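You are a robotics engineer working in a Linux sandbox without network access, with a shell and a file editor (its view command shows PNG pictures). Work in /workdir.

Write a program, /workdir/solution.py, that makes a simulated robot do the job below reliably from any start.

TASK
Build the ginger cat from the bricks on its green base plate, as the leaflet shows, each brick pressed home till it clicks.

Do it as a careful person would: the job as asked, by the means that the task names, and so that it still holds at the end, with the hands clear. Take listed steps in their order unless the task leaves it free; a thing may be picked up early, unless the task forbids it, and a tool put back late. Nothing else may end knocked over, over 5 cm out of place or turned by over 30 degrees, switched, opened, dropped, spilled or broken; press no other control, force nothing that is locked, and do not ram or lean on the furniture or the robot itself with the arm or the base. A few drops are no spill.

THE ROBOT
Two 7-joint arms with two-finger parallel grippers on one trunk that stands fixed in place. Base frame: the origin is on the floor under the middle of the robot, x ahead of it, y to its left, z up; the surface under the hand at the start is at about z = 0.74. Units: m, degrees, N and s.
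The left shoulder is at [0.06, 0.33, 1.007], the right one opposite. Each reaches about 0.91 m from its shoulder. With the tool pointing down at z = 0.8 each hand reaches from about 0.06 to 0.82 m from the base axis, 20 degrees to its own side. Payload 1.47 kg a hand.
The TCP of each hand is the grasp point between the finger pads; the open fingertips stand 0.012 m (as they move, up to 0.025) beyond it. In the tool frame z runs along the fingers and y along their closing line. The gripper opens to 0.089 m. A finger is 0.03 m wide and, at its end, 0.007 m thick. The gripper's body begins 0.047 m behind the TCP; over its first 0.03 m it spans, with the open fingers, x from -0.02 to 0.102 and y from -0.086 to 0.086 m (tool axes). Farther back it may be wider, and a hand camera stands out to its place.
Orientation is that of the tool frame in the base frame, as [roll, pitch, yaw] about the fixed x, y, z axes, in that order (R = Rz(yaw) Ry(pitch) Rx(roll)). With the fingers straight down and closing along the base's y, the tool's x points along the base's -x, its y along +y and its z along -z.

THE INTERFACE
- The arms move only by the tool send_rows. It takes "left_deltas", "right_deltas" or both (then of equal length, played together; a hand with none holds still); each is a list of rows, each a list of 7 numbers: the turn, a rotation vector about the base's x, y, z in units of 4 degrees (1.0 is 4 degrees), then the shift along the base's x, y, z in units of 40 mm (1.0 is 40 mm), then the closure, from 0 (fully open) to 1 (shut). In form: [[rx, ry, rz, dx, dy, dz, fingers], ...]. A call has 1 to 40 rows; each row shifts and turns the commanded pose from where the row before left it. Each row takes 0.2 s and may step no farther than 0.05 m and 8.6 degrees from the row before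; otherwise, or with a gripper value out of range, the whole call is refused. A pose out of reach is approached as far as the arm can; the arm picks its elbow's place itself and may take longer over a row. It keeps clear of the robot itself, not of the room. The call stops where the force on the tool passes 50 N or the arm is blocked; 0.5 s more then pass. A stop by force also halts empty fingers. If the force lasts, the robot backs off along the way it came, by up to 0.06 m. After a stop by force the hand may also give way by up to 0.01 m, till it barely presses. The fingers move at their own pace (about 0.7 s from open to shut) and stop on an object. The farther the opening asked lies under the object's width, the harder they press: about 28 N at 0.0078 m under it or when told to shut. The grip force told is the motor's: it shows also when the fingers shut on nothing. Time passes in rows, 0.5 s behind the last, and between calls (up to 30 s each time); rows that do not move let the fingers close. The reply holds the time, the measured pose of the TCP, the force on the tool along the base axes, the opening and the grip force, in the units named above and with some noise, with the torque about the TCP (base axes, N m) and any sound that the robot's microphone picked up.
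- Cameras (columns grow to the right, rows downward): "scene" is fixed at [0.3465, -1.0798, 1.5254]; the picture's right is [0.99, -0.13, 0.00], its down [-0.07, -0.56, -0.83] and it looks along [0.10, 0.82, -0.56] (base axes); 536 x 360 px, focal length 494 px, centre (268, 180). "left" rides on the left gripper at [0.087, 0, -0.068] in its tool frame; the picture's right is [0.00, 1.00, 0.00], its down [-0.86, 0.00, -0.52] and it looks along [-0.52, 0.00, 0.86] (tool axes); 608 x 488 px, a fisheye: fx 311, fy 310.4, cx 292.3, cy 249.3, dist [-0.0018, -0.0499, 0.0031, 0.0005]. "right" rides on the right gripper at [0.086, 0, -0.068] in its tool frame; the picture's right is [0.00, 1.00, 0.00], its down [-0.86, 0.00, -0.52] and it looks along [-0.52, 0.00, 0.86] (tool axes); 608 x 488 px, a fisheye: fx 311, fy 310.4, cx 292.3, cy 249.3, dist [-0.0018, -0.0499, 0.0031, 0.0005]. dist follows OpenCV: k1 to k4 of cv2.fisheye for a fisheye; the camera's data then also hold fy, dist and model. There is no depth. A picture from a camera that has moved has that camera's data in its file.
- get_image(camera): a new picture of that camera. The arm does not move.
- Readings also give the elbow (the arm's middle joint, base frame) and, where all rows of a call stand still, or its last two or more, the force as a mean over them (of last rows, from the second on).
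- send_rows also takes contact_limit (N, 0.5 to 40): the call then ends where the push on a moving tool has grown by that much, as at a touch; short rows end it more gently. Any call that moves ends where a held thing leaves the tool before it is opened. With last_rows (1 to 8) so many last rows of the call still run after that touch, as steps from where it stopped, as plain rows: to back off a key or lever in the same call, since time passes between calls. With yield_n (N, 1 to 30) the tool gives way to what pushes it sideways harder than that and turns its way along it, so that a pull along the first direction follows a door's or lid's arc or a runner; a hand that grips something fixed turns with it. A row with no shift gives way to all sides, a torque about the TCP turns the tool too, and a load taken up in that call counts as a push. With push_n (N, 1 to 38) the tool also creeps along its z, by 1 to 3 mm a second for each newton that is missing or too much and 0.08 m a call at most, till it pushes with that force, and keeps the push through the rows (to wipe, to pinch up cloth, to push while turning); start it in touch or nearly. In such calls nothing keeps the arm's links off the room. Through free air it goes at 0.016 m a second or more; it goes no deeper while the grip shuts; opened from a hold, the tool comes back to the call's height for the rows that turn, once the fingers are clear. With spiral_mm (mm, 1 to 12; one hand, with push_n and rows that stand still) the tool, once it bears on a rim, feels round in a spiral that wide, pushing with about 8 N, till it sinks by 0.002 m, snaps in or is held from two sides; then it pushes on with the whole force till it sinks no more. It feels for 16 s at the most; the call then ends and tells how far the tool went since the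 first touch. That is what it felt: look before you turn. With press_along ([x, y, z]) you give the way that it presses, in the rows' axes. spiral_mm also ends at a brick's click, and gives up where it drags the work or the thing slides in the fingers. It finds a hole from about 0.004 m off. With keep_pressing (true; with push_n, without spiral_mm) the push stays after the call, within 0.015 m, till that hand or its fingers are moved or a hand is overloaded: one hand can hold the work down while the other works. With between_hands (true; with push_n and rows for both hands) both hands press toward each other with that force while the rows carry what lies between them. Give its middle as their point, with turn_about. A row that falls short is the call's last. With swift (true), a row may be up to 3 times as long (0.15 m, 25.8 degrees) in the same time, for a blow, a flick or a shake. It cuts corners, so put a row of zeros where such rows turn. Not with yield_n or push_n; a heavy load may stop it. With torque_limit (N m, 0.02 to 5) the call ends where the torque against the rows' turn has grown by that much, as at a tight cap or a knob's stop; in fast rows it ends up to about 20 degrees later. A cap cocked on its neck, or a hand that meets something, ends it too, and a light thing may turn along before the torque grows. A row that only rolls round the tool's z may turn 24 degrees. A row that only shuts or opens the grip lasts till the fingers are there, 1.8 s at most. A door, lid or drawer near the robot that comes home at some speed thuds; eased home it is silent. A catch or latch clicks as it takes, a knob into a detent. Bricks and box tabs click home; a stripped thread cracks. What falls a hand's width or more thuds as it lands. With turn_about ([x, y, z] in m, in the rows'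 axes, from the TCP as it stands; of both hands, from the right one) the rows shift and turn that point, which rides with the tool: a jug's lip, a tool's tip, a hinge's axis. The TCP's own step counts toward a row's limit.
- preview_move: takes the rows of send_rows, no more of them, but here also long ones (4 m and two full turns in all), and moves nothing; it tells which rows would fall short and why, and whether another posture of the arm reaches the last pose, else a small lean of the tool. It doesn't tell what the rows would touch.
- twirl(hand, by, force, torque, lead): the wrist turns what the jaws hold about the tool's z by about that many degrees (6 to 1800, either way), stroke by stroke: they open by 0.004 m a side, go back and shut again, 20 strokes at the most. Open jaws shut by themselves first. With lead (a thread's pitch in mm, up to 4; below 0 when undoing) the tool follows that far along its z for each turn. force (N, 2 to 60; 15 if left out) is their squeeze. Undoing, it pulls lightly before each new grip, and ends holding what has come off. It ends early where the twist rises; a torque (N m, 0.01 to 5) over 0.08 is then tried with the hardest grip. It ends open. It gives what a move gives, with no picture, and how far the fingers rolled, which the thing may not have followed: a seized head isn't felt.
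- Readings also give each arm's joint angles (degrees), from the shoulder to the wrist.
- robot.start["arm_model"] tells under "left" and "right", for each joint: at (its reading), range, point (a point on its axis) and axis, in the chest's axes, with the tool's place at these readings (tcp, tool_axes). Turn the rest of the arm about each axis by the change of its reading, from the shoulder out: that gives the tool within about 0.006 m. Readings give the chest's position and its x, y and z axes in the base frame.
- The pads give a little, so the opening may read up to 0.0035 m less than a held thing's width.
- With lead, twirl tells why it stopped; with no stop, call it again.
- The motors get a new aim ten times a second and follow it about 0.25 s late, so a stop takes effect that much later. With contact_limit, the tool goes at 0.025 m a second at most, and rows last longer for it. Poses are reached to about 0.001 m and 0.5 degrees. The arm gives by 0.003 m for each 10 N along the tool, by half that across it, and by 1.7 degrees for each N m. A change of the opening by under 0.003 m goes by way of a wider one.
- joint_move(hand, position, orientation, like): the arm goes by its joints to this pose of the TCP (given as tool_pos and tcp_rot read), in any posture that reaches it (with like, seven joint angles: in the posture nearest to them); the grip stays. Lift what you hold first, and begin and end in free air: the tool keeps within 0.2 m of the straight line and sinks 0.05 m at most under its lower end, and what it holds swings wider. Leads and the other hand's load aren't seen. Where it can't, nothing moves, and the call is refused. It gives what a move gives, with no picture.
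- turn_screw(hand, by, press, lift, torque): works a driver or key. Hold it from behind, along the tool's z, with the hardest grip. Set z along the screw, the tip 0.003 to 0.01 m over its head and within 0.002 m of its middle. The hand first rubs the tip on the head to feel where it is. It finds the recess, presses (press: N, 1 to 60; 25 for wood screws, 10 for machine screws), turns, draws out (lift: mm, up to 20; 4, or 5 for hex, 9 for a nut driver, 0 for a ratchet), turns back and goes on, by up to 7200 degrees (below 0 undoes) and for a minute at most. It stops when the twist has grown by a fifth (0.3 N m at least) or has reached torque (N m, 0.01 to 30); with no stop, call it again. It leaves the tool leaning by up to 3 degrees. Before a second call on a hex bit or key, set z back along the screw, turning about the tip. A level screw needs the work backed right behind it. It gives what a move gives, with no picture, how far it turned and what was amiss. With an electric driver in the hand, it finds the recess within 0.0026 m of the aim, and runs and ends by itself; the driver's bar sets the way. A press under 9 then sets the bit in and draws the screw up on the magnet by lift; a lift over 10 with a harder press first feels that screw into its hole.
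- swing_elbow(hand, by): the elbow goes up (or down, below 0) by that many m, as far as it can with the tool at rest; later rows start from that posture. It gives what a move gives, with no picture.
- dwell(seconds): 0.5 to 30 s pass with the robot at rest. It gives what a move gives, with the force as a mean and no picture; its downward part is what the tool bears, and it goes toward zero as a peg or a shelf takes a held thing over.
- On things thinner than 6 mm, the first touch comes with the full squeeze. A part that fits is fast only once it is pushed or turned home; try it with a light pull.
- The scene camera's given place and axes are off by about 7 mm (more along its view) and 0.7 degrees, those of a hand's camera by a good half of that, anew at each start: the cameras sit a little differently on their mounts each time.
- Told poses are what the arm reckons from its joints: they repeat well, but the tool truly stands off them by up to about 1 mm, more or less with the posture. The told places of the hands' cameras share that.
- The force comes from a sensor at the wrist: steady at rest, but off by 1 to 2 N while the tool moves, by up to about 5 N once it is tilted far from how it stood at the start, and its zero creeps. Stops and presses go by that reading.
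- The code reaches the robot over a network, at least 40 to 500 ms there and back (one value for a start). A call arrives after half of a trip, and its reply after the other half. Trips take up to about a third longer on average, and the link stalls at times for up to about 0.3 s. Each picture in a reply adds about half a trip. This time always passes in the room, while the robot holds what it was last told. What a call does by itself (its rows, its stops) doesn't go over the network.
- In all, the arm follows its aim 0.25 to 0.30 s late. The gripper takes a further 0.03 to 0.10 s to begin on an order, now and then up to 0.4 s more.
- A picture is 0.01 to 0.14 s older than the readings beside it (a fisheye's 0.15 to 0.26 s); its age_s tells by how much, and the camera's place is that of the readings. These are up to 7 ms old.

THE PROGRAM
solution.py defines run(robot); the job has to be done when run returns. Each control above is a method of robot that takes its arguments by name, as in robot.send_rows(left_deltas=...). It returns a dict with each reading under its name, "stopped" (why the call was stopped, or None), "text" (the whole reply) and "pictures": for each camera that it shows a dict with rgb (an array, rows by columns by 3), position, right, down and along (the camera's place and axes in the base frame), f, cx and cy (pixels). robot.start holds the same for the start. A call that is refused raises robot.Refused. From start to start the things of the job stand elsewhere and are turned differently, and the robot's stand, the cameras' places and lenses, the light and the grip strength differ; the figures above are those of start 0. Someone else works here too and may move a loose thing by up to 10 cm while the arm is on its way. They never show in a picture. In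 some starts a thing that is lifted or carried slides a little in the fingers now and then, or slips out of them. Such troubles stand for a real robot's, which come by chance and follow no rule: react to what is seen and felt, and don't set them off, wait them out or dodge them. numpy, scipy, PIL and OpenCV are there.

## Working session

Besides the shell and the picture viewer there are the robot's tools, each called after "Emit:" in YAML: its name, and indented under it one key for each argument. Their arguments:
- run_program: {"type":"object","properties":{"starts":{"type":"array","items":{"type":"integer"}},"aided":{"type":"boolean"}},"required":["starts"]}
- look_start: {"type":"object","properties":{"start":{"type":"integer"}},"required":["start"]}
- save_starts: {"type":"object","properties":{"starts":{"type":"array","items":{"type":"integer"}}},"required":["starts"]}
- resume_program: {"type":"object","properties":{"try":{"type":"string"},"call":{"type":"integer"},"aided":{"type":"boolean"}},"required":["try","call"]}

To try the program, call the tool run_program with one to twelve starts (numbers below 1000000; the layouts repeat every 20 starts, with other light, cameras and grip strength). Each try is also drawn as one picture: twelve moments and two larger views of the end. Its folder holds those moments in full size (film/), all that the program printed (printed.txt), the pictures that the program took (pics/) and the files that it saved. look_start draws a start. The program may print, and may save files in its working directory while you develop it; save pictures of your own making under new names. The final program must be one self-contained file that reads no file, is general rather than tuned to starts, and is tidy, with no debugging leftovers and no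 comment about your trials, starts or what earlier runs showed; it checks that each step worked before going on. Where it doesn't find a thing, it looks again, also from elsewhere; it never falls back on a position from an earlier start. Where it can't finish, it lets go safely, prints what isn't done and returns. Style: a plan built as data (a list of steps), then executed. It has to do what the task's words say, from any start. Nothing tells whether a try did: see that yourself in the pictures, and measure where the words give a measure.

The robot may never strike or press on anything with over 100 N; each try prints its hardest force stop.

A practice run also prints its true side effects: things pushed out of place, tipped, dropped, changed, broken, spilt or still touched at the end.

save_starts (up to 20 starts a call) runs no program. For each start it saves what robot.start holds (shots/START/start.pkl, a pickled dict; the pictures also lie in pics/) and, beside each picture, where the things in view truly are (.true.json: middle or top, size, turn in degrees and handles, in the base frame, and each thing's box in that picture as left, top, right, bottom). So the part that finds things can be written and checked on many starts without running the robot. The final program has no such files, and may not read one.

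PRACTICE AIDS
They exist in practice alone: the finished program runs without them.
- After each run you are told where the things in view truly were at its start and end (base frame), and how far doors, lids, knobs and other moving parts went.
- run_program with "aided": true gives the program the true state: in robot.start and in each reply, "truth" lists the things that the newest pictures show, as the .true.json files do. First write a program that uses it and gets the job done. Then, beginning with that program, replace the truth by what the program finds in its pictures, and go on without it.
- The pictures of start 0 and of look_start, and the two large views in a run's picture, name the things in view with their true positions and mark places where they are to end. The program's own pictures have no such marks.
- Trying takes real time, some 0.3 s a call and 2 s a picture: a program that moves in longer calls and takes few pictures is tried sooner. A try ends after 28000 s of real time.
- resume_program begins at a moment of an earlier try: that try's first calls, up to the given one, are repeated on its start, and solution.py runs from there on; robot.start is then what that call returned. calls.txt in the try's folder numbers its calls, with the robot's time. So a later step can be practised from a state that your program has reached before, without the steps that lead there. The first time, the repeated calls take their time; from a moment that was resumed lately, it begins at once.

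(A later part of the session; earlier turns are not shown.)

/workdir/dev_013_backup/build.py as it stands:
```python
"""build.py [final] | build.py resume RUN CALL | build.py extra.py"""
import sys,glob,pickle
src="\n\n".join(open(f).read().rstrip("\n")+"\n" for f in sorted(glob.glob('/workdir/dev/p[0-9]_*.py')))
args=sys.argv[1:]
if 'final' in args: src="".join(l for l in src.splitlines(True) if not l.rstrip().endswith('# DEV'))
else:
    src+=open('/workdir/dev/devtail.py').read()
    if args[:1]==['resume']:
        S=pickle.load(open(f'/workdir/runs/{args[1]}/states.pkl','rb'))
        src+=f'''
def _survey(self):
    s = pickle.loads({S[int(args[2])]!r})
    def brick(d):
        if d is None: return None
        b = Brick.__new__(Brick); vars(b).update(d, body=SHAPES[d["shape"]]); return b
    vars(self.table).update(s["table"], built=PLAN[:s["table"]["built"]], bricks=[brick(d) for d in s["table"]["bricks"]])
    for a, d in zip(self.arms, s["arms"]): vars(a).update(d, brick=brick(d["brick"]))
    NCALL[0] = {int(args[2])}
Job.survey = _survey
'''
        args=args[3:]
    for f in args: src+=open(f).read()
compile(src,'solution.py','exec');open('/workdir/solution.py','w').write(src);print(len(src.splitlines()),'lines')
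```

```bash
cd /workdir; python dev/build.py final; grep -n -E "trace|state\(|keep\(|heard\(|DEV|\.dev\b|pickle|open\(" solution.py; python -m pyflakes solution.py 2>&1 | head; cat dev/p1_vision.py
```

```text
1834 lines
python3.13: No module named pyflakes
"""Build the brick cat of the leaflet on its base plate.

Things are found by fitting edge models of them to the pictures of the hand cameras. Each hand camera is
calibrated on the base plate. A held brick and the model are measured in one picture, lined up, and the brick is
pressed straight down until it clicks.
"""
from collections import Counter, namedtuple
from contextlib import suppress
from copy import copy
from functools import cache
from itertools import chain, product

import cv2
import numpy as np
from scipy.optimize import least_squares
from scipy.spatial.transform import Rotation

# ---------------------------------------------------------------------------------------------------- the plan

PITCH, BRICK, FLAT, PLAY = 0.016, 0.0192, 0.0064, 0.0004
STUD_HEIGHT, STUD_RADIUS, STUD_BORE = 0.0043, 0.0046, 0.0029
WALL, TUBE_RADIUS, TUBE_BORE = 0.003, 0.0065, 0.0042
TABLE = 0.74

# along: the brick's middle in studs from the plate's middle, toward the head; height: its foot above the plate;
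# turn: degrees about the vertical; force: the most that it is pressed with, in N; hold: the middle of the studs that
# it goes onto, in studs from its own; beside: a neighbour stands on its head side.
Step = namedtuple("Step", "panel colour shape along height turn force hold beside", defaults=(0, 18, 0, False))
PLAN = [
    Step(2, "white", "2x2", 2, 0),
    Step(2, "white", "2x2", -2, 0),
    Step(3, "orange", "2x2", 2, BRICK),
    Step(3, "orange", "2x2", -2, BRICK),
    Step(4, "orange", "2x6", 0, 2 * BRICK, force=28),
    Step(5, "white", "2x2", 2, 3 * BRICK),
    Step(5, "brown", "2x2", 0, 3 * BRICK, beside=True),
    Step(5, "orange", "2x2", -2, 3 * BRICK, beside=True),
    Step(6, "red", "flat", 2, 4 * BRICK),
    Step(6, "orange", "2x2", -3, 4 * BRICK, force=10, hold=0.5),
    Step(7, "white", "2x4", 2, 4 * BRICK + FLAT),
    Step(7, "brown", "2x2", -3, 5 * BRICK),
    Step(8, "lime", "1x2", 3.5, 5 * BRICK + FLAT, force=9),
    Step(8, "orange", "2x2", 2, 5 * BRICK + FLAT, beside=True),
    Step(8, "lime", "1x2", 0.5, 5 * BRICK + FLAT, force=9, beside=True),
    Step(9, "orange", "slope", 3, 6 * BRICK + FLAT, turn=180),
    Step(9, "orange", "slope", 1, 6 * BRICK + FLAT, beside=True),
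    Step(9, "white", "round", -3, 6 * BRICK),
]
KINDS = {(step.colour, step.shape) for step in PLAN}

# ---------------------------------------------------------------------------------------------------- geometry

EX, EY, EZ = np.eye(3)


def pose(place=(0, 0, 0), turn=(0, 0, 0)):
    """4x4 pose from a place and a rotation vector in degrees."""
    m = np.eye(4)
    m[:3, :3] = Rotation.from_rotvec(np.array(turn, float), degrees=True).as_matrix()
    m[:3, 3] = place
    return m


def upright(x, y, z, yaw):
    return pose((x, y, z), (0, 0, yaw))


def raised(m, height):
    return pose(height * EZ) @ m


def turned(m, angles):
    return [m @ upright(0, 0, 0, angle) for angle in angles]


def apply(m, points):
    return np.asarray(points) @ m[:3, :3].T + m[:3, 3]


def turn_of(m):
    return Rotation.from_matrix(m[:3, :3]).as_rotvec(degrees=True)


def bearing(v):
    return np.degrees(np.arctan2(v[1], v[0]))


def yaw_of(m):
    return bearing(m[:3, 0])


def level(m):
    return upright(*m[:3, 3], yaw_of(m))


def direction(angle):
    return np.array([np.cos(np.radians(angle)), np.sin(np.radians(angle)), 0])


def wrap(angle, period=360):
    return (angle + period / 2) % period - period / 2


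def unit(v):
    return v / np.maximum(np.linalg.norm(v, axis=-1, keepdims=True), 1e-12)


def grid(*axes):
    return np.stack(np.meshgrid(*axes, indexing="ij"), -1).reshape(-1, len(axes))


def spread(half, step):
    """Values from -half to half, at most a step apart, zero among them."""
    return np.linspace(-half, half, 2 * int(np.ceil(half / step)) + 1)


inv, norm = np.linalg.inv, np.linalg.norm


def line_samples(a, b, side1, side2, step):
    """Edge samples, each: point, tangent and the outward normals of the two faces that meet there."""
    a, b = np.array(a, float), np.array(b, float)
    count = max(1, int(round(norm(b - a) / step)))
    return [(a + (b - a) * (i + 0.5) / count, unit(b - a), side1, side2) for i in range(count)]


def ring_samples(centre, radius, face, step, wall=False):
    count = 4 * int(np.ceil(np.pi * radius / 2 / step))
    spokes = [direction(360 * (i + 0.5) / count) for i in range(count)]
    return [(centre + radius * s, np.cross(EZ, s), face, s if wall else face) for s in spokes]


def lattice(columns, rows):
    return (grid(range(columns), range(rows)) - (np.array([columns, rows]) - 1) / 2) * PITCH


class Shape:
    """Edge model of a brick. Origin: middle of its foot; x along its columns of studs; a slope falls toward +x."""
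    STEP = 0.0025

    def __init__(self, columns, rows, height, symmetry, form="box"):
        self.symmetry, self.height, self.studs = symmetry, height, lattice(columns, rows)
        a, b = self.half = np.array([columns, rows]) * PITCH / 2 - PLAY / 2
        profile = [(-a, PLAY / 2), (a, PLAY / 2), (a, height), (-a, height)]
        if form == "slope":
            profile[2:3] = [(a, 0.004), (0, height)]
            self.studs = self.studs[self.studs[:, 0] < 0]
        profile = np.array([(x, 0, z) for x, z in profile])
        normals = unit(np.cross(EY, np.roll(profile, -1, 0) - profile))
        planes = [(*n, n @ p) for n, p in zip(normals, profile)] + [(*EY, b), (*-EY, b)]
        corners = [p + s * b * EY for p in profile for s in (-1, 1)]
        edges = []
        if form == "round":
            edges += ring_samples(0 * EZ, a, -EZ, self.STEP, True) + ring_samples(height * EZ, a, EZ, self.STEP, True)
            planes += [(*direction(t), a) for t in range(15, 360, 30)]
            corners = [a * direction(t) + z * EZ for t in range(0, 360, 30) for z in (0, height)]
            underside = ring_samples(0 * EZ, a - WALL, -EZ, self.STEP)
        else:
            for i, p in enumerate(profile):
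                edges += line_samples(p - b * EY, p + b * EY, normals[i], normals[i - 1], self.STEP)
                for side in (-EY, EY):
                    edges += line_samples(profile[i - 1] + b * side, p + b * side, normals[i - 1], side, self.STEP)
            rim = np.array([(1, 1, 0), (-1, 1, 0), (-1, -1, 0), (1, -1, 0)]) * (a - WALL, b - WALL, 0)
            underside = [edge for i in range(4) for edge in line_samples(rim[i - 1], rim[i], -EZ, -EZ, self.STEP)]
        for (x, y), radius in product(self.studs, (STUD_RADIUS, STUD_BORE)):
            edges += ring_samples(np.array([x, y, height + STUD_HEIGHT]), radius, EZ, self.STEP, radius == STUD_RADIUS)
        for (x, y), radius in product(lattice(columns - 1, rows - 1), (TUBE_RADIUS, TUBE_BORE)):
            underside += ring_samples(np.array([x, y, 0]), radius, -EZ, self.STEP)
        self.edges = np.array(edges if form == "base" else edges + underside)
        self.faces, self.planes, self.corners = np.array([*normals, EY, -EY]), np.array(planes), np.array(corners)
        self.middle = np.array([0, 0, height / 2])

    def encloses(self, place, point):
        return (self.planes[:, :3] @ apply(inv(place), point) < self.planes[:, 3] + 0.002).all()

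    def hides(self, place, eye, points):
        """Which of the points this brick, at that place, hides from the eye."""
        back = inv(place)
        points, eye = apply(back, points), apply(back, eye)
        hidden = solid_hides(self.planes, eye, points)
        low = ~hidden & (points[:, 2] < self.height + STUD_HEIGHT - 0.0005)
        if eye[2] > self.height + 0.02 and low.any():
            slant = (eye - points[low])[:, :2] / (eye - points[low])[:, 2:]
            for z in (self.height + STUD_HEIGHT / 2, self.height + STUD_HEIGHT):
                passing = points[low, :2] + slant * (z - points[low, 2:])
                hidden[low] |= norm(passing[:, None] - self.studs, axis=2).min(1) < STUD_RADIUS + 0.0005
        return hidden


def solid_hides(planes, eye, points):
    """Which lines from the points to the eye cross the convex solid."""
    outside = points @ planes[:, :3].T - (planes[:, 3] + 0.0003)
    rate = unit(eye - points) @ planes[:, :3].T + 1e-12
    crossing = -outside / rate
    enter = np.where(rate < 0, crossing, -np.inf).max(1)
    leave = np.where(rate > 0, crossing, np.inf).min(1)
    return leave > np.maximum(enter, 0.003)


def box_planes(low, high):
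    return np.c_[np.vstack([np.eye(3), -np.eye(3)]), np.r_[high, -np.array(low)]]


SHAPES = {
    "2x2": Shape(2, 2, BRICK, 90), "2x4": Shape(4, 2, BRICK, 180), "2x6": Shape(6, 2, BRICK, 180),
    "1x2": Shape(1, 2, BRICK, 180), "flat": Shape(2, 2, FLAT, 90), "slope": Shape(2, 2, BRICK, 360, "slope"),
    "round": Shape(2, 2, BRICK, 90, "round"),
}
PLATE = Shape(8, 6, FLAT, 180, "base")


def finger_reach(opening):
    """How far the fingertips stand beyond the TCP."""
    return np.interp(opening, [0, 0.016, 0.032, 0.049, 0.0615, 0.089], [0.0246, 0.025, 0.0247, 0.023, 0.0208, 0.0122])


# ---------------------------------------------------------------------------------------------------- pictures

def sample(image, pixels):
    """Bilinear values of the image at an array of pixels (rows, columns, 2)."""
    return cv2.remap(image, np.asarray(pixels, np.float32), None, cv2.INTER_LINEAR)


def gradients(rgb, gamma):
    image = cv2.GaussianBlur(255 * (rgb.astype(np.float32) / 255 + 0.02) ** gamma, (0, 0), 0.6)
    return cv2.Scharr(image, -1, 1, 0, scale=1 / 32), cv2.Scharr(image, -1, 0, 1, scale=1 / 32)


class View:
    """A picture of a hand camera with its geometry and its edges.

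    Edges are told from noise on a perceptual scale (grain) and located in near-linear light (gx, gy), where blur
    does not shift them.
    """

    def __init__(self, picture, tool, opening, mount):
        self.rgb, self.tool, self.opening = picture["rgb"], tool, opening
        self.camera = tool @ mount
        self.focal = np.array([picture["f"], picture["fy"]])
        self.centre = np.array([picture["cx"], picture["cy"]])
        self.lens = np.r_[np.array(picture["dist"])[::-1], 1]
        self.gx, self.gy = gradients(self.rgb, 1.8)
        gx, gy = gradients(self.rgb, 0.75)
        xx, xy, yy = (gx * gx).sum(2), (gx * gy).sum(2), (gy * gy).sum(2)
        self.power = xx + yy
        self.faint = 2 + 1.5 * float(np.sqrt(np.percentile(self.power[40:280, 120:480], 40)))
        level = self.power + self.faint ** 2 + 0.3 * cv2.GaussianBlur(self.power, (0, 0), 2)
        self.grain = {0: np.dstack([(xx - yy) / level, 2 * xy / level])}

    @property
    def eye(self):
        return self.camera[:3, 3]

    def project(self, points, camera=None):
        camera = self.camera if camera is None else camera
        p = (np.asarray(points) - camera[:3, 3]) @ camera[:3, :3]
        r = np.maximum(np.hypot(p[..., 0], p[..., 1]), 1e-9)
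        angle = np.minimum(np.arctan2(r, p[..., 2]), 1.45)
        return self.centre + self.focal * p[..., :2] * (angle * np.polyval(self.lens, angle ** 2) / r)[..., None]

    def on_level(self, pixels, z):
        """Where the pixels' rays meet the level z."""
        p = (np.asarray(pixels, float) - self.centre) / self.focal
        bent = np.minimum(norm(p, axis=-1, keepdims=True), 1.1)
        angle = bent
        for _ in range(12):
            angle = bent / np.polyval(self.lens, angle ** 2)
        rays = np.concatenate([unit(p) * np.sin(angle), np.cos(angle)], -1) @ self.camera[:3, :3].T
        return self.eye + rays * (z - self.eye[2]) / np.minimum(rays[..., 2:], -0.01)

    def shows(self, points):
        """Which points lie in the picture and not behind the gripper."""
        pixels = self.project(points)
        shown = (pixels > 3).all(1) & (pixels < np.array(self.rgb.shape[1::-1]) - 4).all(1)
        shown &= norm((pixels - self.centre) / self.focal, axis=1) < 0.97
        back = inv(self.tool)
        points, eye = apply(back, points), apply(back, self.eye)
        y, z = self.opening / 2 + 0.0008, finger_reach(self.opening)
        boxes = [((-0.016, y, z - 0.06), (0.016, y + 0.008, z + 0.001)),
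                 ((-0.016, y, z - 0.06), (0.016, y + 0.014, z - 0.019)),
                 ((-0.02, y + 0.002, -0.06), (0.02, 0.075, z - 0.045))]
        for low, high in boxes:
            for flip in ((1, 1, 1), (1, -1, 1)):
                shown &= ~solid_hides(box_planes(low, high), eye * flip, points * flip)
        return shown & (unit(points - eye) @ (0.44, 0, 0.9) > 0)

    def across(self, points, tangents):
        """Pixels of edge samples and the unit normals of the edges there."""
        pixels = self.project(points)
        along = unit(self.project(points + 1e-4 * tangents) - pixels)
        return pixels, along[..., ::-1] * (1, -1)

    def support(self, pixels, normals, blur=0):
        """From -1 to 1: how clearly the picture has an edge with that normal at each pixel."""
        if blur not in self.grain:
            self.grain[blur] = cv2.GaussianBlur(self.grain[0], (0, 0), blur)
        grain = sample(self.grain[blur], pixels if pixels.ndim == 3 else pixels[None]).reshape(pixels.shape)
        x, y = np.moveaxis(normals.astype(np.float32), -1, 0)
        return grain[..., 0] * (x * x - y * y) + grain[..., 1] * (2 * x * y)

    def nearest_edges(self, pixels, normals, reach):
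        """Distance along each normal to the likeliest edge within reach, and how far to trust it."""
        steps = spread(reach + 1, 0.5)
        at = pixels[:, None] + steps[:, None] * normals[:, None]
        gx, gy = sample(self.gx, at), sample(self.gy, at)
        nx, ny = normals[:, 0, None, None], normals[:, 1, None, None]
        rise = cv2.blur(norm(gx * nx + gy * ny, axis=2), (3, 1))
        trust = np.maximum(self.support(at, normals[:, None]), 0)
        peak = (rise[:, 1:-1] > rise[:, :-2]) & (rise[:, 1:-1] >= rise[:, 2:])
        best = (peak * (trust * np.exp(-(steps / reach) ** 2))[:, 1:-1]).argmax(1) + 1
        rows = np.arange(len(pixels))
        before, top, after = (rise[rows, best + i] for i in (-1, 0, 1))
        fraction = np.clip(0.5 * (after - before) / np.maximum(2 * top - before - after, 1e-6), -0.5, 0.5)
        return steps[best] + fraction * (steps[1] - steps[0]), trust[rows, best] * peak[rows, best - 1]


def facing(edges, eye):
    sight = unit(eye - edges[..., 0, :])
    return np.maximum((sight * edges[..., 2, :]).sum(-1), (sight * edges[..., 3, :]).sum(-1)) > 0.1


def moved(edges, m):
    edges = edges @ m[:3, :3].T
    edges[..., 0, :] += m[:3, 3]
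    return edges


def visible_edges(view, parts, place, others=()):
    """The edge samples that the view shows of the parts (shape, pose) of a body at a place, in the body's frame."""
    edges = np.concatenate([moved(shape.edges, m) for shape, m in parts])
    world = moved(edges, place)
    keep = facing(world, view.eye) & view.shows(world[:, 0])
    for shape, m in [(shape, place @ m) for shape, m in parts] + list(others):
        keep[keep] = ~shape.hides(m, view.eye, world[keep, 0])
    return edges[keep]


def align(groups, model, leeway, reaches):
    """Robust least squares of edge samples against pictures.

    groups: (view, edges); model(x) gives for each group the body's and the camera's pose; leeway: how far each
    parameter is expected to be from zero; reaches: the search distance in pixels of each round.
    """
    leeway = np.array(leeway, float)
    x = np.zeros(len(leeway))

    def pixels(values):
        return np.concatenate([view.project(apply(body, edges[:, 0]), camera)
                               for (view, edges), (body, camera) in zip(groups, model(values * leeway))])

    for reach in reaches:
        now = pixels(x)
        found, first = [], 0
        for (view, edges), (body, _) in zip(groups, model(x * leeway)):
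            if len(edges):
                world = moved(edges, body)
                normals = view.across(world[:, 0], world[:, 1])[1]
                found.append((normals, *view.nearest_edges(now[first:first + len(edges)], normals, reach)))
                first += len(edges)
        if not found:
            break
        normals, gap, trust = (np.concatenate(column) for column in zip(*found))
        slope = np.stack([((pixels(x + 0.01 * e) - now) * normals).sum(1) / 0.01 for e in np.eye(len(x))], 1)
        change = np.zeros(len(x))
        for scale in (reach, reach / 2, reach / 3):
            weight = trust / (1 + ((gap - slope @ change) / scale) ** 2) ** 2
            change = np.linalg.solve(slope.T * weight @ slope + np.eye(len(x)), slope.T * weight @ gap - x)
        x += change
    return x * leeway


def nudge(place, x):
    """The pose shifted by x[:3] and turned by x[3:6], both in its own axes."""
    return place @ pose(x[:3], x[3:6])


def refine(view, edges, place, leeway, reaches=(3, 2, 1.5)):
    return nudge(place, align([(view, edges)], lambda x: [(nudge(place, x), view.camera)], leeway, reaches))


def supports(view, edges, place):
    """The support that the picture gives to each edge sample of a body at a place."""
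    world = moved(edges, place)
    return view.support(*view.across(world[:, 0], world[:, 1])) if len(edges) else np.zeros(0)


def mean_of(values):
    return float(values.mean()) if len(values) >= 8 else 0.0


def agreement(view, edges, place):
    return mean_of(supports(view, edges, place))
```

```bash
cd /workdir; cat dev/p2_find.py
```

```text
# ---------------------------------------------------------------------------------------------------- finding things

WORK_AREA = np.array([[0.15, -0.66], [0.88, 0.66]])
ALONE = np.eye(4)
CONVINCING, CLEAR = 0.27, 0.45  # degrees of agreement between an edge model and a picture

# Weights for each colour: of a brick top's darkest and middling RGB, of the table's RGB round it, and a constant.
COLOURS = {
    "white": (-3.5, 1.8, 2.9, 0.9, 4.2, 5.3, -1.5, -3.0, -6.2, 2.4),
    "lime": (-3.6, 8.8, -5.8, -2.5, 9.6, -7.6, -0.9, -0.1, 1.4, 0.3),
    "orange": (2.9, 0.5, -2.3, 7.1, 2.3, -9.1, -5.4, -4.2, 7.4, 2.5),
    "red": (5.1, -9.7, 4.2, 4.6, -15.9, 8.8, -0.2, 3.0, -0.2, -2.0),
    "brown": (-0.9, -1.4, 0.9, -10.0, -0.1, 2.6, 7.9, 4.3, -2.4, -3.3),
}


def search(view, edges, places, half, step, chance=0.15):
    """The best of the places, each also tried shifted along its own x and y by up to half."""
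    shifts = grid(spread(half[0], step), spread(half[1], step))
    blur = round(min(step, 0.002) * view.focal[0] / norm(view.eye - places[0][:3, 3])) / 2
    best = -np.inf, places[0]
    for place in places:
        world = moved(edges, place)
        world = world[facing(world, view.eye)]
        if len(world):
            pixels = view.project(world[:, 0] + (shifts @ place[:3, :2].T)[:, None])
            scores = (view.support(pixels, view.across(world[:, 0], world[:, 1])[1], blur) - chance).sum(1)
            if scores.max() > best[0]:
                best = scores.max(), place @ pose((*shifts[scores.argmax()], 0))
    return best[1]


def silhouette(view, points, grow=0):
    """Mask of the convex outline of the points, grown or shrunk by that many pixels."""
    mask = np.zeros(view.rgb.shape[:2], np.uint8)
    hull = cv2.convexHull(np.round(view.project(points)).astype(np.int32))
    cv2.fillConvexPoly(mask, hull, 1)
    if grow:
        cv2.polylines(mask, [hull], True, int(grow > 0), 2 * abs(grow))
    return mask > 0


def level_map(view, z, steepest):
    """Points of a level, 2 mm apart, their pixels, and which of them the view shows steeply enough."""
    xs, ys = (np.arange(low, high, 0.002) for low, high in WORK_AREA.T)
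    points = grid(xs, ys, [z])
    shown = norm(points[:, :2] - view.eye[:2], axis=1) < (view.eye[2] - z) * np.tan(np.radians(steepest))
    shown[shown] = view.shows(points[shown])
    points = points.reshape(len(xs), len(ys), 3)
    return points, view.project(points), shown.reshape(len(xs), len(ys))


def plate_green(rgb):
    r, g, b = np.moveaxis(rgb.astype(np.float32), -1, 0)
    return (g > 1.15 * r + 6) & (g > b + 4) & (b - r > -0.45 * (g - r))


def guess_plate(view):
    """The place of a plate-sized rectangle that covers the most green, or None."""
    points, pixels, shown = level_map(view, TABLE + FLAT, 66)
    green = shown & plate_green(sample(view.rgb, pixels))
    votes = np.where(green, 1, -0.3 * shown).astype(np.float32)
    row, column = np.unravel_index(cv2.blur(green.astype(np.float32), (55, 55)).argmax(), green.shape)
    best = 400, None
    for yaw in range(0, 180, 2):
        c, s, _ = direction(yaw)
        to_map = np.array([[c, s, column - 80 * (c + s)], [-s, c, row - 80 * (c - s)]])
        patch = cv2.warpAffine(votes, to_map, (161, 161), flags=cv2.WARP_INVERSE_MAP | cv2.INTER_LINEAR)
        _, score, _, at = cv2.minMaxLoc(cv2.boxFilter(patch, -1, (49, 65), normalize=False))
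        if score > best[0]:
            y, x = to_map @ (*at, 1) * 0.002
            best = score, upright(points[0, 0, 0] + x, points[0, 0, 1] + y, TABLE, yaw)
    return best[1]


def fit_model(view, parts, guess, others=(), rough=False):
    """Pose and agreement of the plate with the bricks on it, near a guess. rough: the camera is not calibrated."""
    edges = visible_edges(view, parts, guess, others)
    if len(edges) < 150:
        return guess, 0.0
    few = edges[::1 + len(edges) // 500 * 2]
    places = [raised(p, lift) for p in turned(guess, spread(5.6, 1.4)) for lift in spread(0.012 * rough, 0.003)]
    leeway = (0.003, 0.003, 0.005, 0.5, 0.5, 2) if rough else (0.003, 0.003, 0.001, 0.1, 0.1, 2)
    place = refine(view, edges, search(view, few, places, (0.008, 0.008), 0.0014), leeway, (4, 3, 2))
    place = search(view, edges, [place], (3 * PITCH, 3 * PITCH), 1.01 * PITCH)
    edges = visible_edges(view, parts, place, others)
    place = refine(view, edges, place, leeway, (2, 1.5, 1.5))
    return place, agreement(view, edges, place)


def fit_mount(mount, body, views, places):
    """How a camera sits on its mount, given where a body on the table seems to be in its views.

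    Returns the camera's pose in the tool's frame, the body's pose and each view's misfit in pixels.
    """
    marks = grid(spread(body.half[0], 0.04), spread(body.half[1], 0.05), [body.height])
    shown = [marks[view.shows(apply(place, marks))] for view, place in zip(views, places)]
    seen = [view.project(apply(place, points)) for view, place, points in zip(views, places, shown)]
    leeway = np.array([0.004, 0.004, 0.007, 0.5, 0.5, 0.5, 0.05, 0.05, 10])

    def model(x):
        x = x * leeway
        return nudge(mount, x), upright(*(places[-1][:2, 3] + x[6:8]), TABLE, yaw_of(places[-1]) + x[8])

    def misfits(x):
        camera, place = model(x)
        return [(view.project(apply(place, points), view.tool @ camera) - pixels).ravel()
                for view, points, pixels in zip(views, shown, seen)]

    best = least_squares(lambda x: np.concatenate(misfits(x) + [x]), np.zeros(9)).x
    return (*model(best), [np.sqrt(np.mean(misfit ** 2)) for misfit in misfits(best)])


def fit_held(view, shape, held, lifted):
    """Pose of a held brick in the tool's frame, near the last known one, and whether it sits square in the fingers.

    One picture tells distance poorly. So a brick that still stands on something is sought sideways, and a lifted one
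    up and down, the way that it slides. If a tilted pose explains the picture better, it sits askew. In deep shade
    only the outline shows, which is enough to confirm the known pose.
    """
    body, guess = SHAPES[shape], view.tool @ held
    spin = 8 if shape == "round" else 0

    def fit(sideways, drops, pitches, leeway):
        places = [raised(guess, -drop) @ pose(turn=(0, *turn)) for drop, *turn in grid(drops, pitches, spread(spin, 4))]
        place = search(view, visible_edges(view, [(body, ALONE)], guess), places, (sideways, 0.0008), 0.0008)
        edges = visible_edges(view, [(body, ALONE)], place)
        place = refine(view, edges, place, (*leeway, 1 + spin / 4), (3, 2, 1.5, 1.5))
        trace("held", (inv(guess) @ place)[:3, 3] * 1000, turn_of(inv(guess) @ place), agreement(view, edges, place))  # DEV
        return inv(view.tool) @ place, agreement(view, edges, place)

    if lifted:
        square, quality = fit(0, np.arange(-0.006, 0.0125, 0.001), [0], (0.00003, 0.001, 0.002, 0.1, 0.1))
        askew, better = fit(0.007, np.arange(-0.003, 0.0095, 0.002), spread(24, 4), (0.002, 0.001, 0.002, 0.3, 3))
        if better > max(quality + 0.05, CONVINCING) and abs(turn_of(inv(held) @ askew)[1]) > 4:
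            trace("   ASKEW")  # DEV
            return askew, False
    else:
        square, quality = fit(0.007, [0], [0], (0.002, 0.001, 0.0001, 0.1, 0.2))
    if abs((square - held)[2, 3]) > 0.001: trace("   SLID")  # DEV
    needed = 0.08 if norm((square - held)[:3, 3]) < 0.0015 else 0.18
    return (square, True) if quality > needed else (held, False)


class Brick:
    """A loose brick as some views show it; votes: how much speaks for each colour, from earlier views too."""

    def __init__(self, views, shape, place, solids=()):
        self.shape, self.body, self.place, self.votes = shape, SHAPES[shape], place, None
        edges = [visible_edges(view, [(self.body, ALONE)], place, solids) for view in views]
        support = np.concatenate([supports(view, shown, place) for view, shown in zip(views, edges)])
        self.agreement = mean_of(support)
        self.studs = mean_of(support[np.concatenate(edges)[:, 0, 2] > self.body.height + 0.001])
        self.score = len(support) * (self.agreement - 0.25)
        self.distance = norm(views[0].eye - self.middle)

    @property
    def colours(self):
        """The colours that this shape comes in, the likeliest first."""
        return sorted((colour for colour, shape in KINDS if shape == self.shape), key=self.votes.get, reverse=True)

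    @property
    def kind(self):
        return self.colours[0], self.shape

    @property
    def sure(self):
        first, *others = self.colours
        return all(self.votes[first] > self.votes[other] + 3 for other in others)

    @property
    def middle(self):
        return apply(self.place, self.body.middle)

    @property
    def corners(self):
        return apply(self.place, self.body.corners)

    @property
    def points(self):
        return apply(self.place, self.body.edges[:, 0])

    @property
    def stands(self):
        """Whether it stands upright on the table."""
        return self.place[2, 2] > 0.997 and self.place[2, 3] < TABLE + 0.003

    def gap(self, point):
        """Distance from the brick's body to a point."""
        size = (*self.body.half, self.body.height / 2)
        return norm(np.maximum(abs(apply(inv(self.place), point) - self.body.middle) - size, 0), axis=-1)

    def overlaps(self, other):
        return min(self.gap(other.middle), other.gap(self.middle)) < 0.0075


def best_of(bricks):
    return max(bricks, key=lambda brick: brick.score, default=None)


def colour_votes(view, brick):
    """How much speaks for each colour, or None. The brick's top is weighed against the table round it: that
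    discounts glare and shade."""
    def tone(pixels, darkest, lightest):
        pixels = pixels[np.argsort(pixels.sum(1, dtype=int))]
        return pixels[int(darkest * len(pixels)):int(lightest * len(pixels)) + 1].mean(0) / 100

    foot = np.r_[brick.middle[:2], TABLE]
    ring = foot + [(brick.body.half.max() + 0.02) * direction(angle) for angle in range(0, 360, 10)]
    ring = ring[view.shows(ring) & ~brick.body.hides(brick.place, view.eye, ring)]
    smooth = cv2.GaussianBlur(view.rgb, (0, 0), 0.6)
    whole = smooth[silhouette(view, brick.corners, -1)]
    if len(ring) < 6 or len(whole) < 30:
        return None
    around = sample(smooth, view.project(ring)[None])[0]
    if plate_green(whole).mean() > 0.5 or plate_green(around).mean() > 0.6:
        return None
    top = smooth[silhouette(view, brick.corners[brick.body.corners[:, 2] > 0.002], -1)]
    top = top if len(top) >= 8 else whole
    tones = np.r_[tone(top, 0, 0.15), tone(top, 0.4, 0.8), tone(around, 0.4, 0.9), 1]
    return {colour: tones @ weights for colour, weights in COLOURS.items()}


def fit_brick(view, shape, guess, half, turn, step):
    body = SHAPES[shape]
    place = search(view, body.edges[::2], turned(guess, range(0, body.symmetry, turn)), (half, half), step)
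    edges = visible_edges(view, [(body, ALONE)], place)
    return Brick([view], shape, refine(view, edges, place, (0.003, 0.003, 0.0003, 0, 0, 5), (3, 2, 1.5, 1.5)))


def identify(view, spot):
    """The brick that best explains the picture round a spot, or None: small shapes first, then others on their studs."""
    fits = [fit_brick(view, shape, upright(*spot[:2], TABLE, 0), 0.018, 10, 0.0018) for shape in ("flat", "2x2", "1x2", "round")]
    if best_of(fits).score < 0:
        return None
    for shape in ("2x2", "1x2", "slope", "2x4", "2x6"):
        fits.append(fit_brick(view, shape, best_of(fits[1:]).place, 2.5 * PITCH, 90, 0.51 * PITCH))
    votes = colour_votes(view, best_of(fits))
    if votes is None:
        return None
    for brick in fits:
        brick.votes = votes
    return best_of(brick for brick in fits
                   if votes[brick.colours[0]] > max(votes.values()) - 4 and brick.agreement > 0.3 and brick.studs > 0.15)


def sharpness(view):
    return np.minimum(norm(view.grain[0], axis=2) / 0.65, 1) ** 4


def blank(view, sharp, things):
    for shape, place in things:
        sharp[silhouette(view, apply(place, shape.corners), 6)] = 0


def busy_spots(view, sharp, least, count):
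    """Spots just over the table round which sharp edges run several ways, the busiest first."""
    points, pixels, shown = level_map(view, TABLE + 0.017, 54)
    shown = cv2.erode(shown.astype(np.uint8), np.ones((3, 3), np.uint8)) > 0
    untried = cv2.erode(shown.astype(np.uint8), np.ones((11, 11), np.uint8)) > 0
    ways = sample(unit(view.grain[0]), pixels)
    for _ in range(count):
        amount = sample(sharp, pixels) * shown
        one_way = norm(cv2.GaussianBlur(ways * amount[..., None], (0, 0), 6), axis=2)
        busy = (cv2.GaussianBlur(amount, (0, 0), 6) - one_way) * untried
        if busy.max() < least:
            return
        spot = points.reshape(-1, 3)[busy.argmax()]
        untried &= norm(points - spot, axis=2) > 0.022
        yield spot


def find_bricks(view, known):
    """The upright loose bricks that a view shows whole; known: (shape, pose) of the things that are something else."""
    sharp, bricks = sharpness(view), []
    blank(view, sharp, known)
    for spot in busy_spots(view, sharp, 0.1, 30):
        brick = identify(view, spot)
        if brick:
            blank(view, sharp, [(brick.body, brick.place)])
            bricks.append(brick)
    return [a for a in bricks
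            if view.shows(a.corners).mean() > 0.8 and not any(b.score > a.score and a.overlaps(b) for b in bricks)]


def grounded(body, turn):
    """The pose of a brick that is turned so, with its middle over the origin and its lowest point level with it."""
    m = pose(turn=turn)
    return pose((*-apply(m, body.middle)[:2], -apply(m, body.edges[:, 0])[:, 2].min())) @ m


def resting_poses(body):
    """The different ways in which a brick can lie on one of its faces."""
    return [grounded(body, np.degrees(np.arccos(-face[2])) * direction(bearing(face) + 90))
            for face in body.faces if abs(face[2]) == 1 or bearing(face) % 360 < body.symmetry]


def stray_spots(view, model, known):
    """Spots on the table and on the model where a view may show a fallen brick."""
    plate, sharp = model[0][1], sharpness(view)
    blank(view, sharp, model)
    foreign = silhouette(view, apply(plate, PLATE.corners), -2) & ~plate_green(view.rgb)
    sharp[cv2.morphologyEx(foreign.astype(np.uint8), cv2.MORPH_OPEN, np.ones((7, 7), np.uint8)) > 0] = 1
    blank(view, sharp, model[1:] + known)
    spots = []
    for spot in busy_spots(view, sharp, 0.04, 6):
        outside = max(abs(apply(inv(plate), spot)[:2]) - PLATE.half)
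        if outside > -0.01:
            spots.append((*spot[:2], TABLE))
        if outside < 0.02:
            spots.append((*spot[:2], TABLE + FLAT + STUD_HEIGHT))
    if norm(view.eye - plate[:3, 3]) < 0.35:
        points = np.concatenate([apply(place, shape.edges[:, 0]) for shape, place in model])
        for spot in apply(plate, grid(np.arange(-3, 4) * PITCH, [0], [0])):
            spots.append((*spot[:2], points[norm(points[:, :2] - spot[:2], axis=1) < 0.012, 2].max()))
    return spots


def fit_strays(views, shape, spots, scene):
    """The bricks of this shape, on any of their faces or leaning, that the views together show at these spots.

    scene: (shape, pose) of the plate and the known bricks. Edges of these that show where the brick would cover them
    count against it.
    """
    body, solids = SHAPES[shape], scene[1:]
    half, turn = 0.004 + body.half.max(), 0.16 / body.half.max()
    leeway = (0.003, 0.003, 0.004, 6, 6, 5) if len(views) > 1 else (0.003, 0.003, 0.001, 3, 3, 5)
    explained = [np.zeros(view.rgb.shape[:2]) for view in views]
    for view, image in zip(views, explained):
        edges = visible_edges(view, scene, ALONE)
        columns, rows = np.round(view.project(edges[:, 0])).astype(int).T
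        image[rows, columns] = supports(view, edges, ALONE) - 0.1

    def fit(lying, place):
        near = [(other, m) for other, m in solids if norm((m - place)[:2, 3]) < 0.15]
        for reaches in ((4, 3), (2, 1.5)):
            groups = [(view, visible_edges(view, [(body, lying)], place, near)) for view in views]
            place = nudge(place, align(groups, lambda x: [(nudge(place, x), view.camera) for view in views], leeway, reaches))
        brick = Brick(views, shape, place @ lying, near)
        brick.score -= sum(image[silhouette(view, brick.corners, 1)].sum() for view, image in zip(views, explained))
        return brick

    def guesses(spot, poses, yaws, reach):
        for view, lying in product(views, poses):
            few = moved(body.edges, lying)[::1 + len(body.edges) // 160]
            yield lying, search(view, few, turned(upright(*spot, 0), yaws), (reach, reach), 0.002)

    def possible(brick):
        green = min(mean_of(plate_green(view.rgb[silhouette(view, brick.corners)])) for view in views)
        return green < 0.25 and not any(other.encloses(m, brick.middle) for other, m in solids)

    tried = []
    for spot in spots:
        if any(norm(np.subtract(spot, other) / (half, half, 0.002)) < 0.7 for other in tried):
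            continue
        tried.append(spot)
        fits = [fit(lying, place) for lying, guess in guesses(spot, resting_poses(body), np.arange(0, 360, turn), half)
                for place in turned(guess, (0, 180))]
        flat = best_of(fits)
        if 0.22 < flat.agreement < CLEAR and (len(views) > 1 or spot[2] == TABLE):
            leaning = [grounded(body, turn_of(pose(turn=tilt * direction(yaw_of(flat.place) + way)) @ flat.place))
                       for tilt, way in grid((12, 26), range(0, 360, 45))]
            leaning = [fit(*guess) for guess in guesses((*flat.middle[:2], spot[2]), leaning, spread(12, 4), 0.012)]
            fits += [brick for brick in leaning if brick.score > 20 * len(views)]
        brick = best_of(filter(possible, fits))
        if brick and brick.agreement > 0.35 and brick.score > 12 * len(views):
            yield brick


class Leaflet:
    """Edge model of the leaning A3 leaflet with its ruled panels. Origin: middle of its foot; x points to its back."""

    def __init__(self):
        up, face = np.array([0.5, 0, 0.866]), np.array([-0.866, 0, 0.5])
        lines = [((-0.21, v), (0.21, v)) for v in (0, 0, 0.297)]
        lines += [((y, 0), (y, 0.297)) for y in (-0.21, 0.21)]
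        lines += [((-0.2, v), (0.2, v)) for v in (0.008, 0.094, 0.181, 0.267)]
        lines += [((y, 0.094), (y, 0.267)) for y in (-0.1005, 0, 0.1005)]
        lines += [((y, 0.008), (y, 0.094)) for y in (-0.05, 0.1005)]
        self.edges = np.array([edge for (y0, v0), (y1, v1) in lines
                               for edge in line_samples(y0 * EY + v0 * up, y1 * EY + v1 * up, face, face, 0.015)])
        self.corners = np.array([(x, y, z) for x, z in ((0, 0), (0.149, 0.257), (0.17, 0)) for y in spread(0.21, 0.06)])
        self.points = grid(spread(0.21, 0.015), np.linspace(0, 0.297, 21)) @ np.array([EY, up])


LEAFLET = Leaflet()


def find_leaflet(views):
    """The leaflet's pose, or None: a coarse search over the far part of the table, then a fit."""
    spots = grid(np.arange(0.45, 1.0, 0.008), np.arange(-0.6, 0.6, 0.016), [TABLE])
    guesses = []
    for yaw in range(-40, 41, 2):
        edges = moved(LEAFLET.edges[::4], upright(0, 0, 0, yaw))
        total = sum(view.support(*view.across(spots[:, None] + edges[:, 0], edges[:, 1]), 3).sum(1) for view in views)
        guesses += [(total[i], upright(*spots[i], yaw)) for i in np.argsort(total)[-2:]]
    best = 10, None
    for _, guess in sorted(guesses, key=lambda g: -g[0])[:8]:
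        groups = [(view, LEAFLET.edges[view.shows(apply(guess, LEAFLET.edges[:, 0]))]) for view in views]
        place = nudge(guess, align(groups, lambda x: [(nudge(guess, x), view.camera) for view in views],
                                   (0.01, 0.01, 0.002, 0, 0.5, 2), (6, 4, 3, 2)))
        score = sum(len(edges) * (agreement(view, edges, place) - CONVINCING) for view, edges in groups)
        if score > best[0]:
            best = score, place
    trace("leaflet score", best[0])  # DEV
    return best[1]
```

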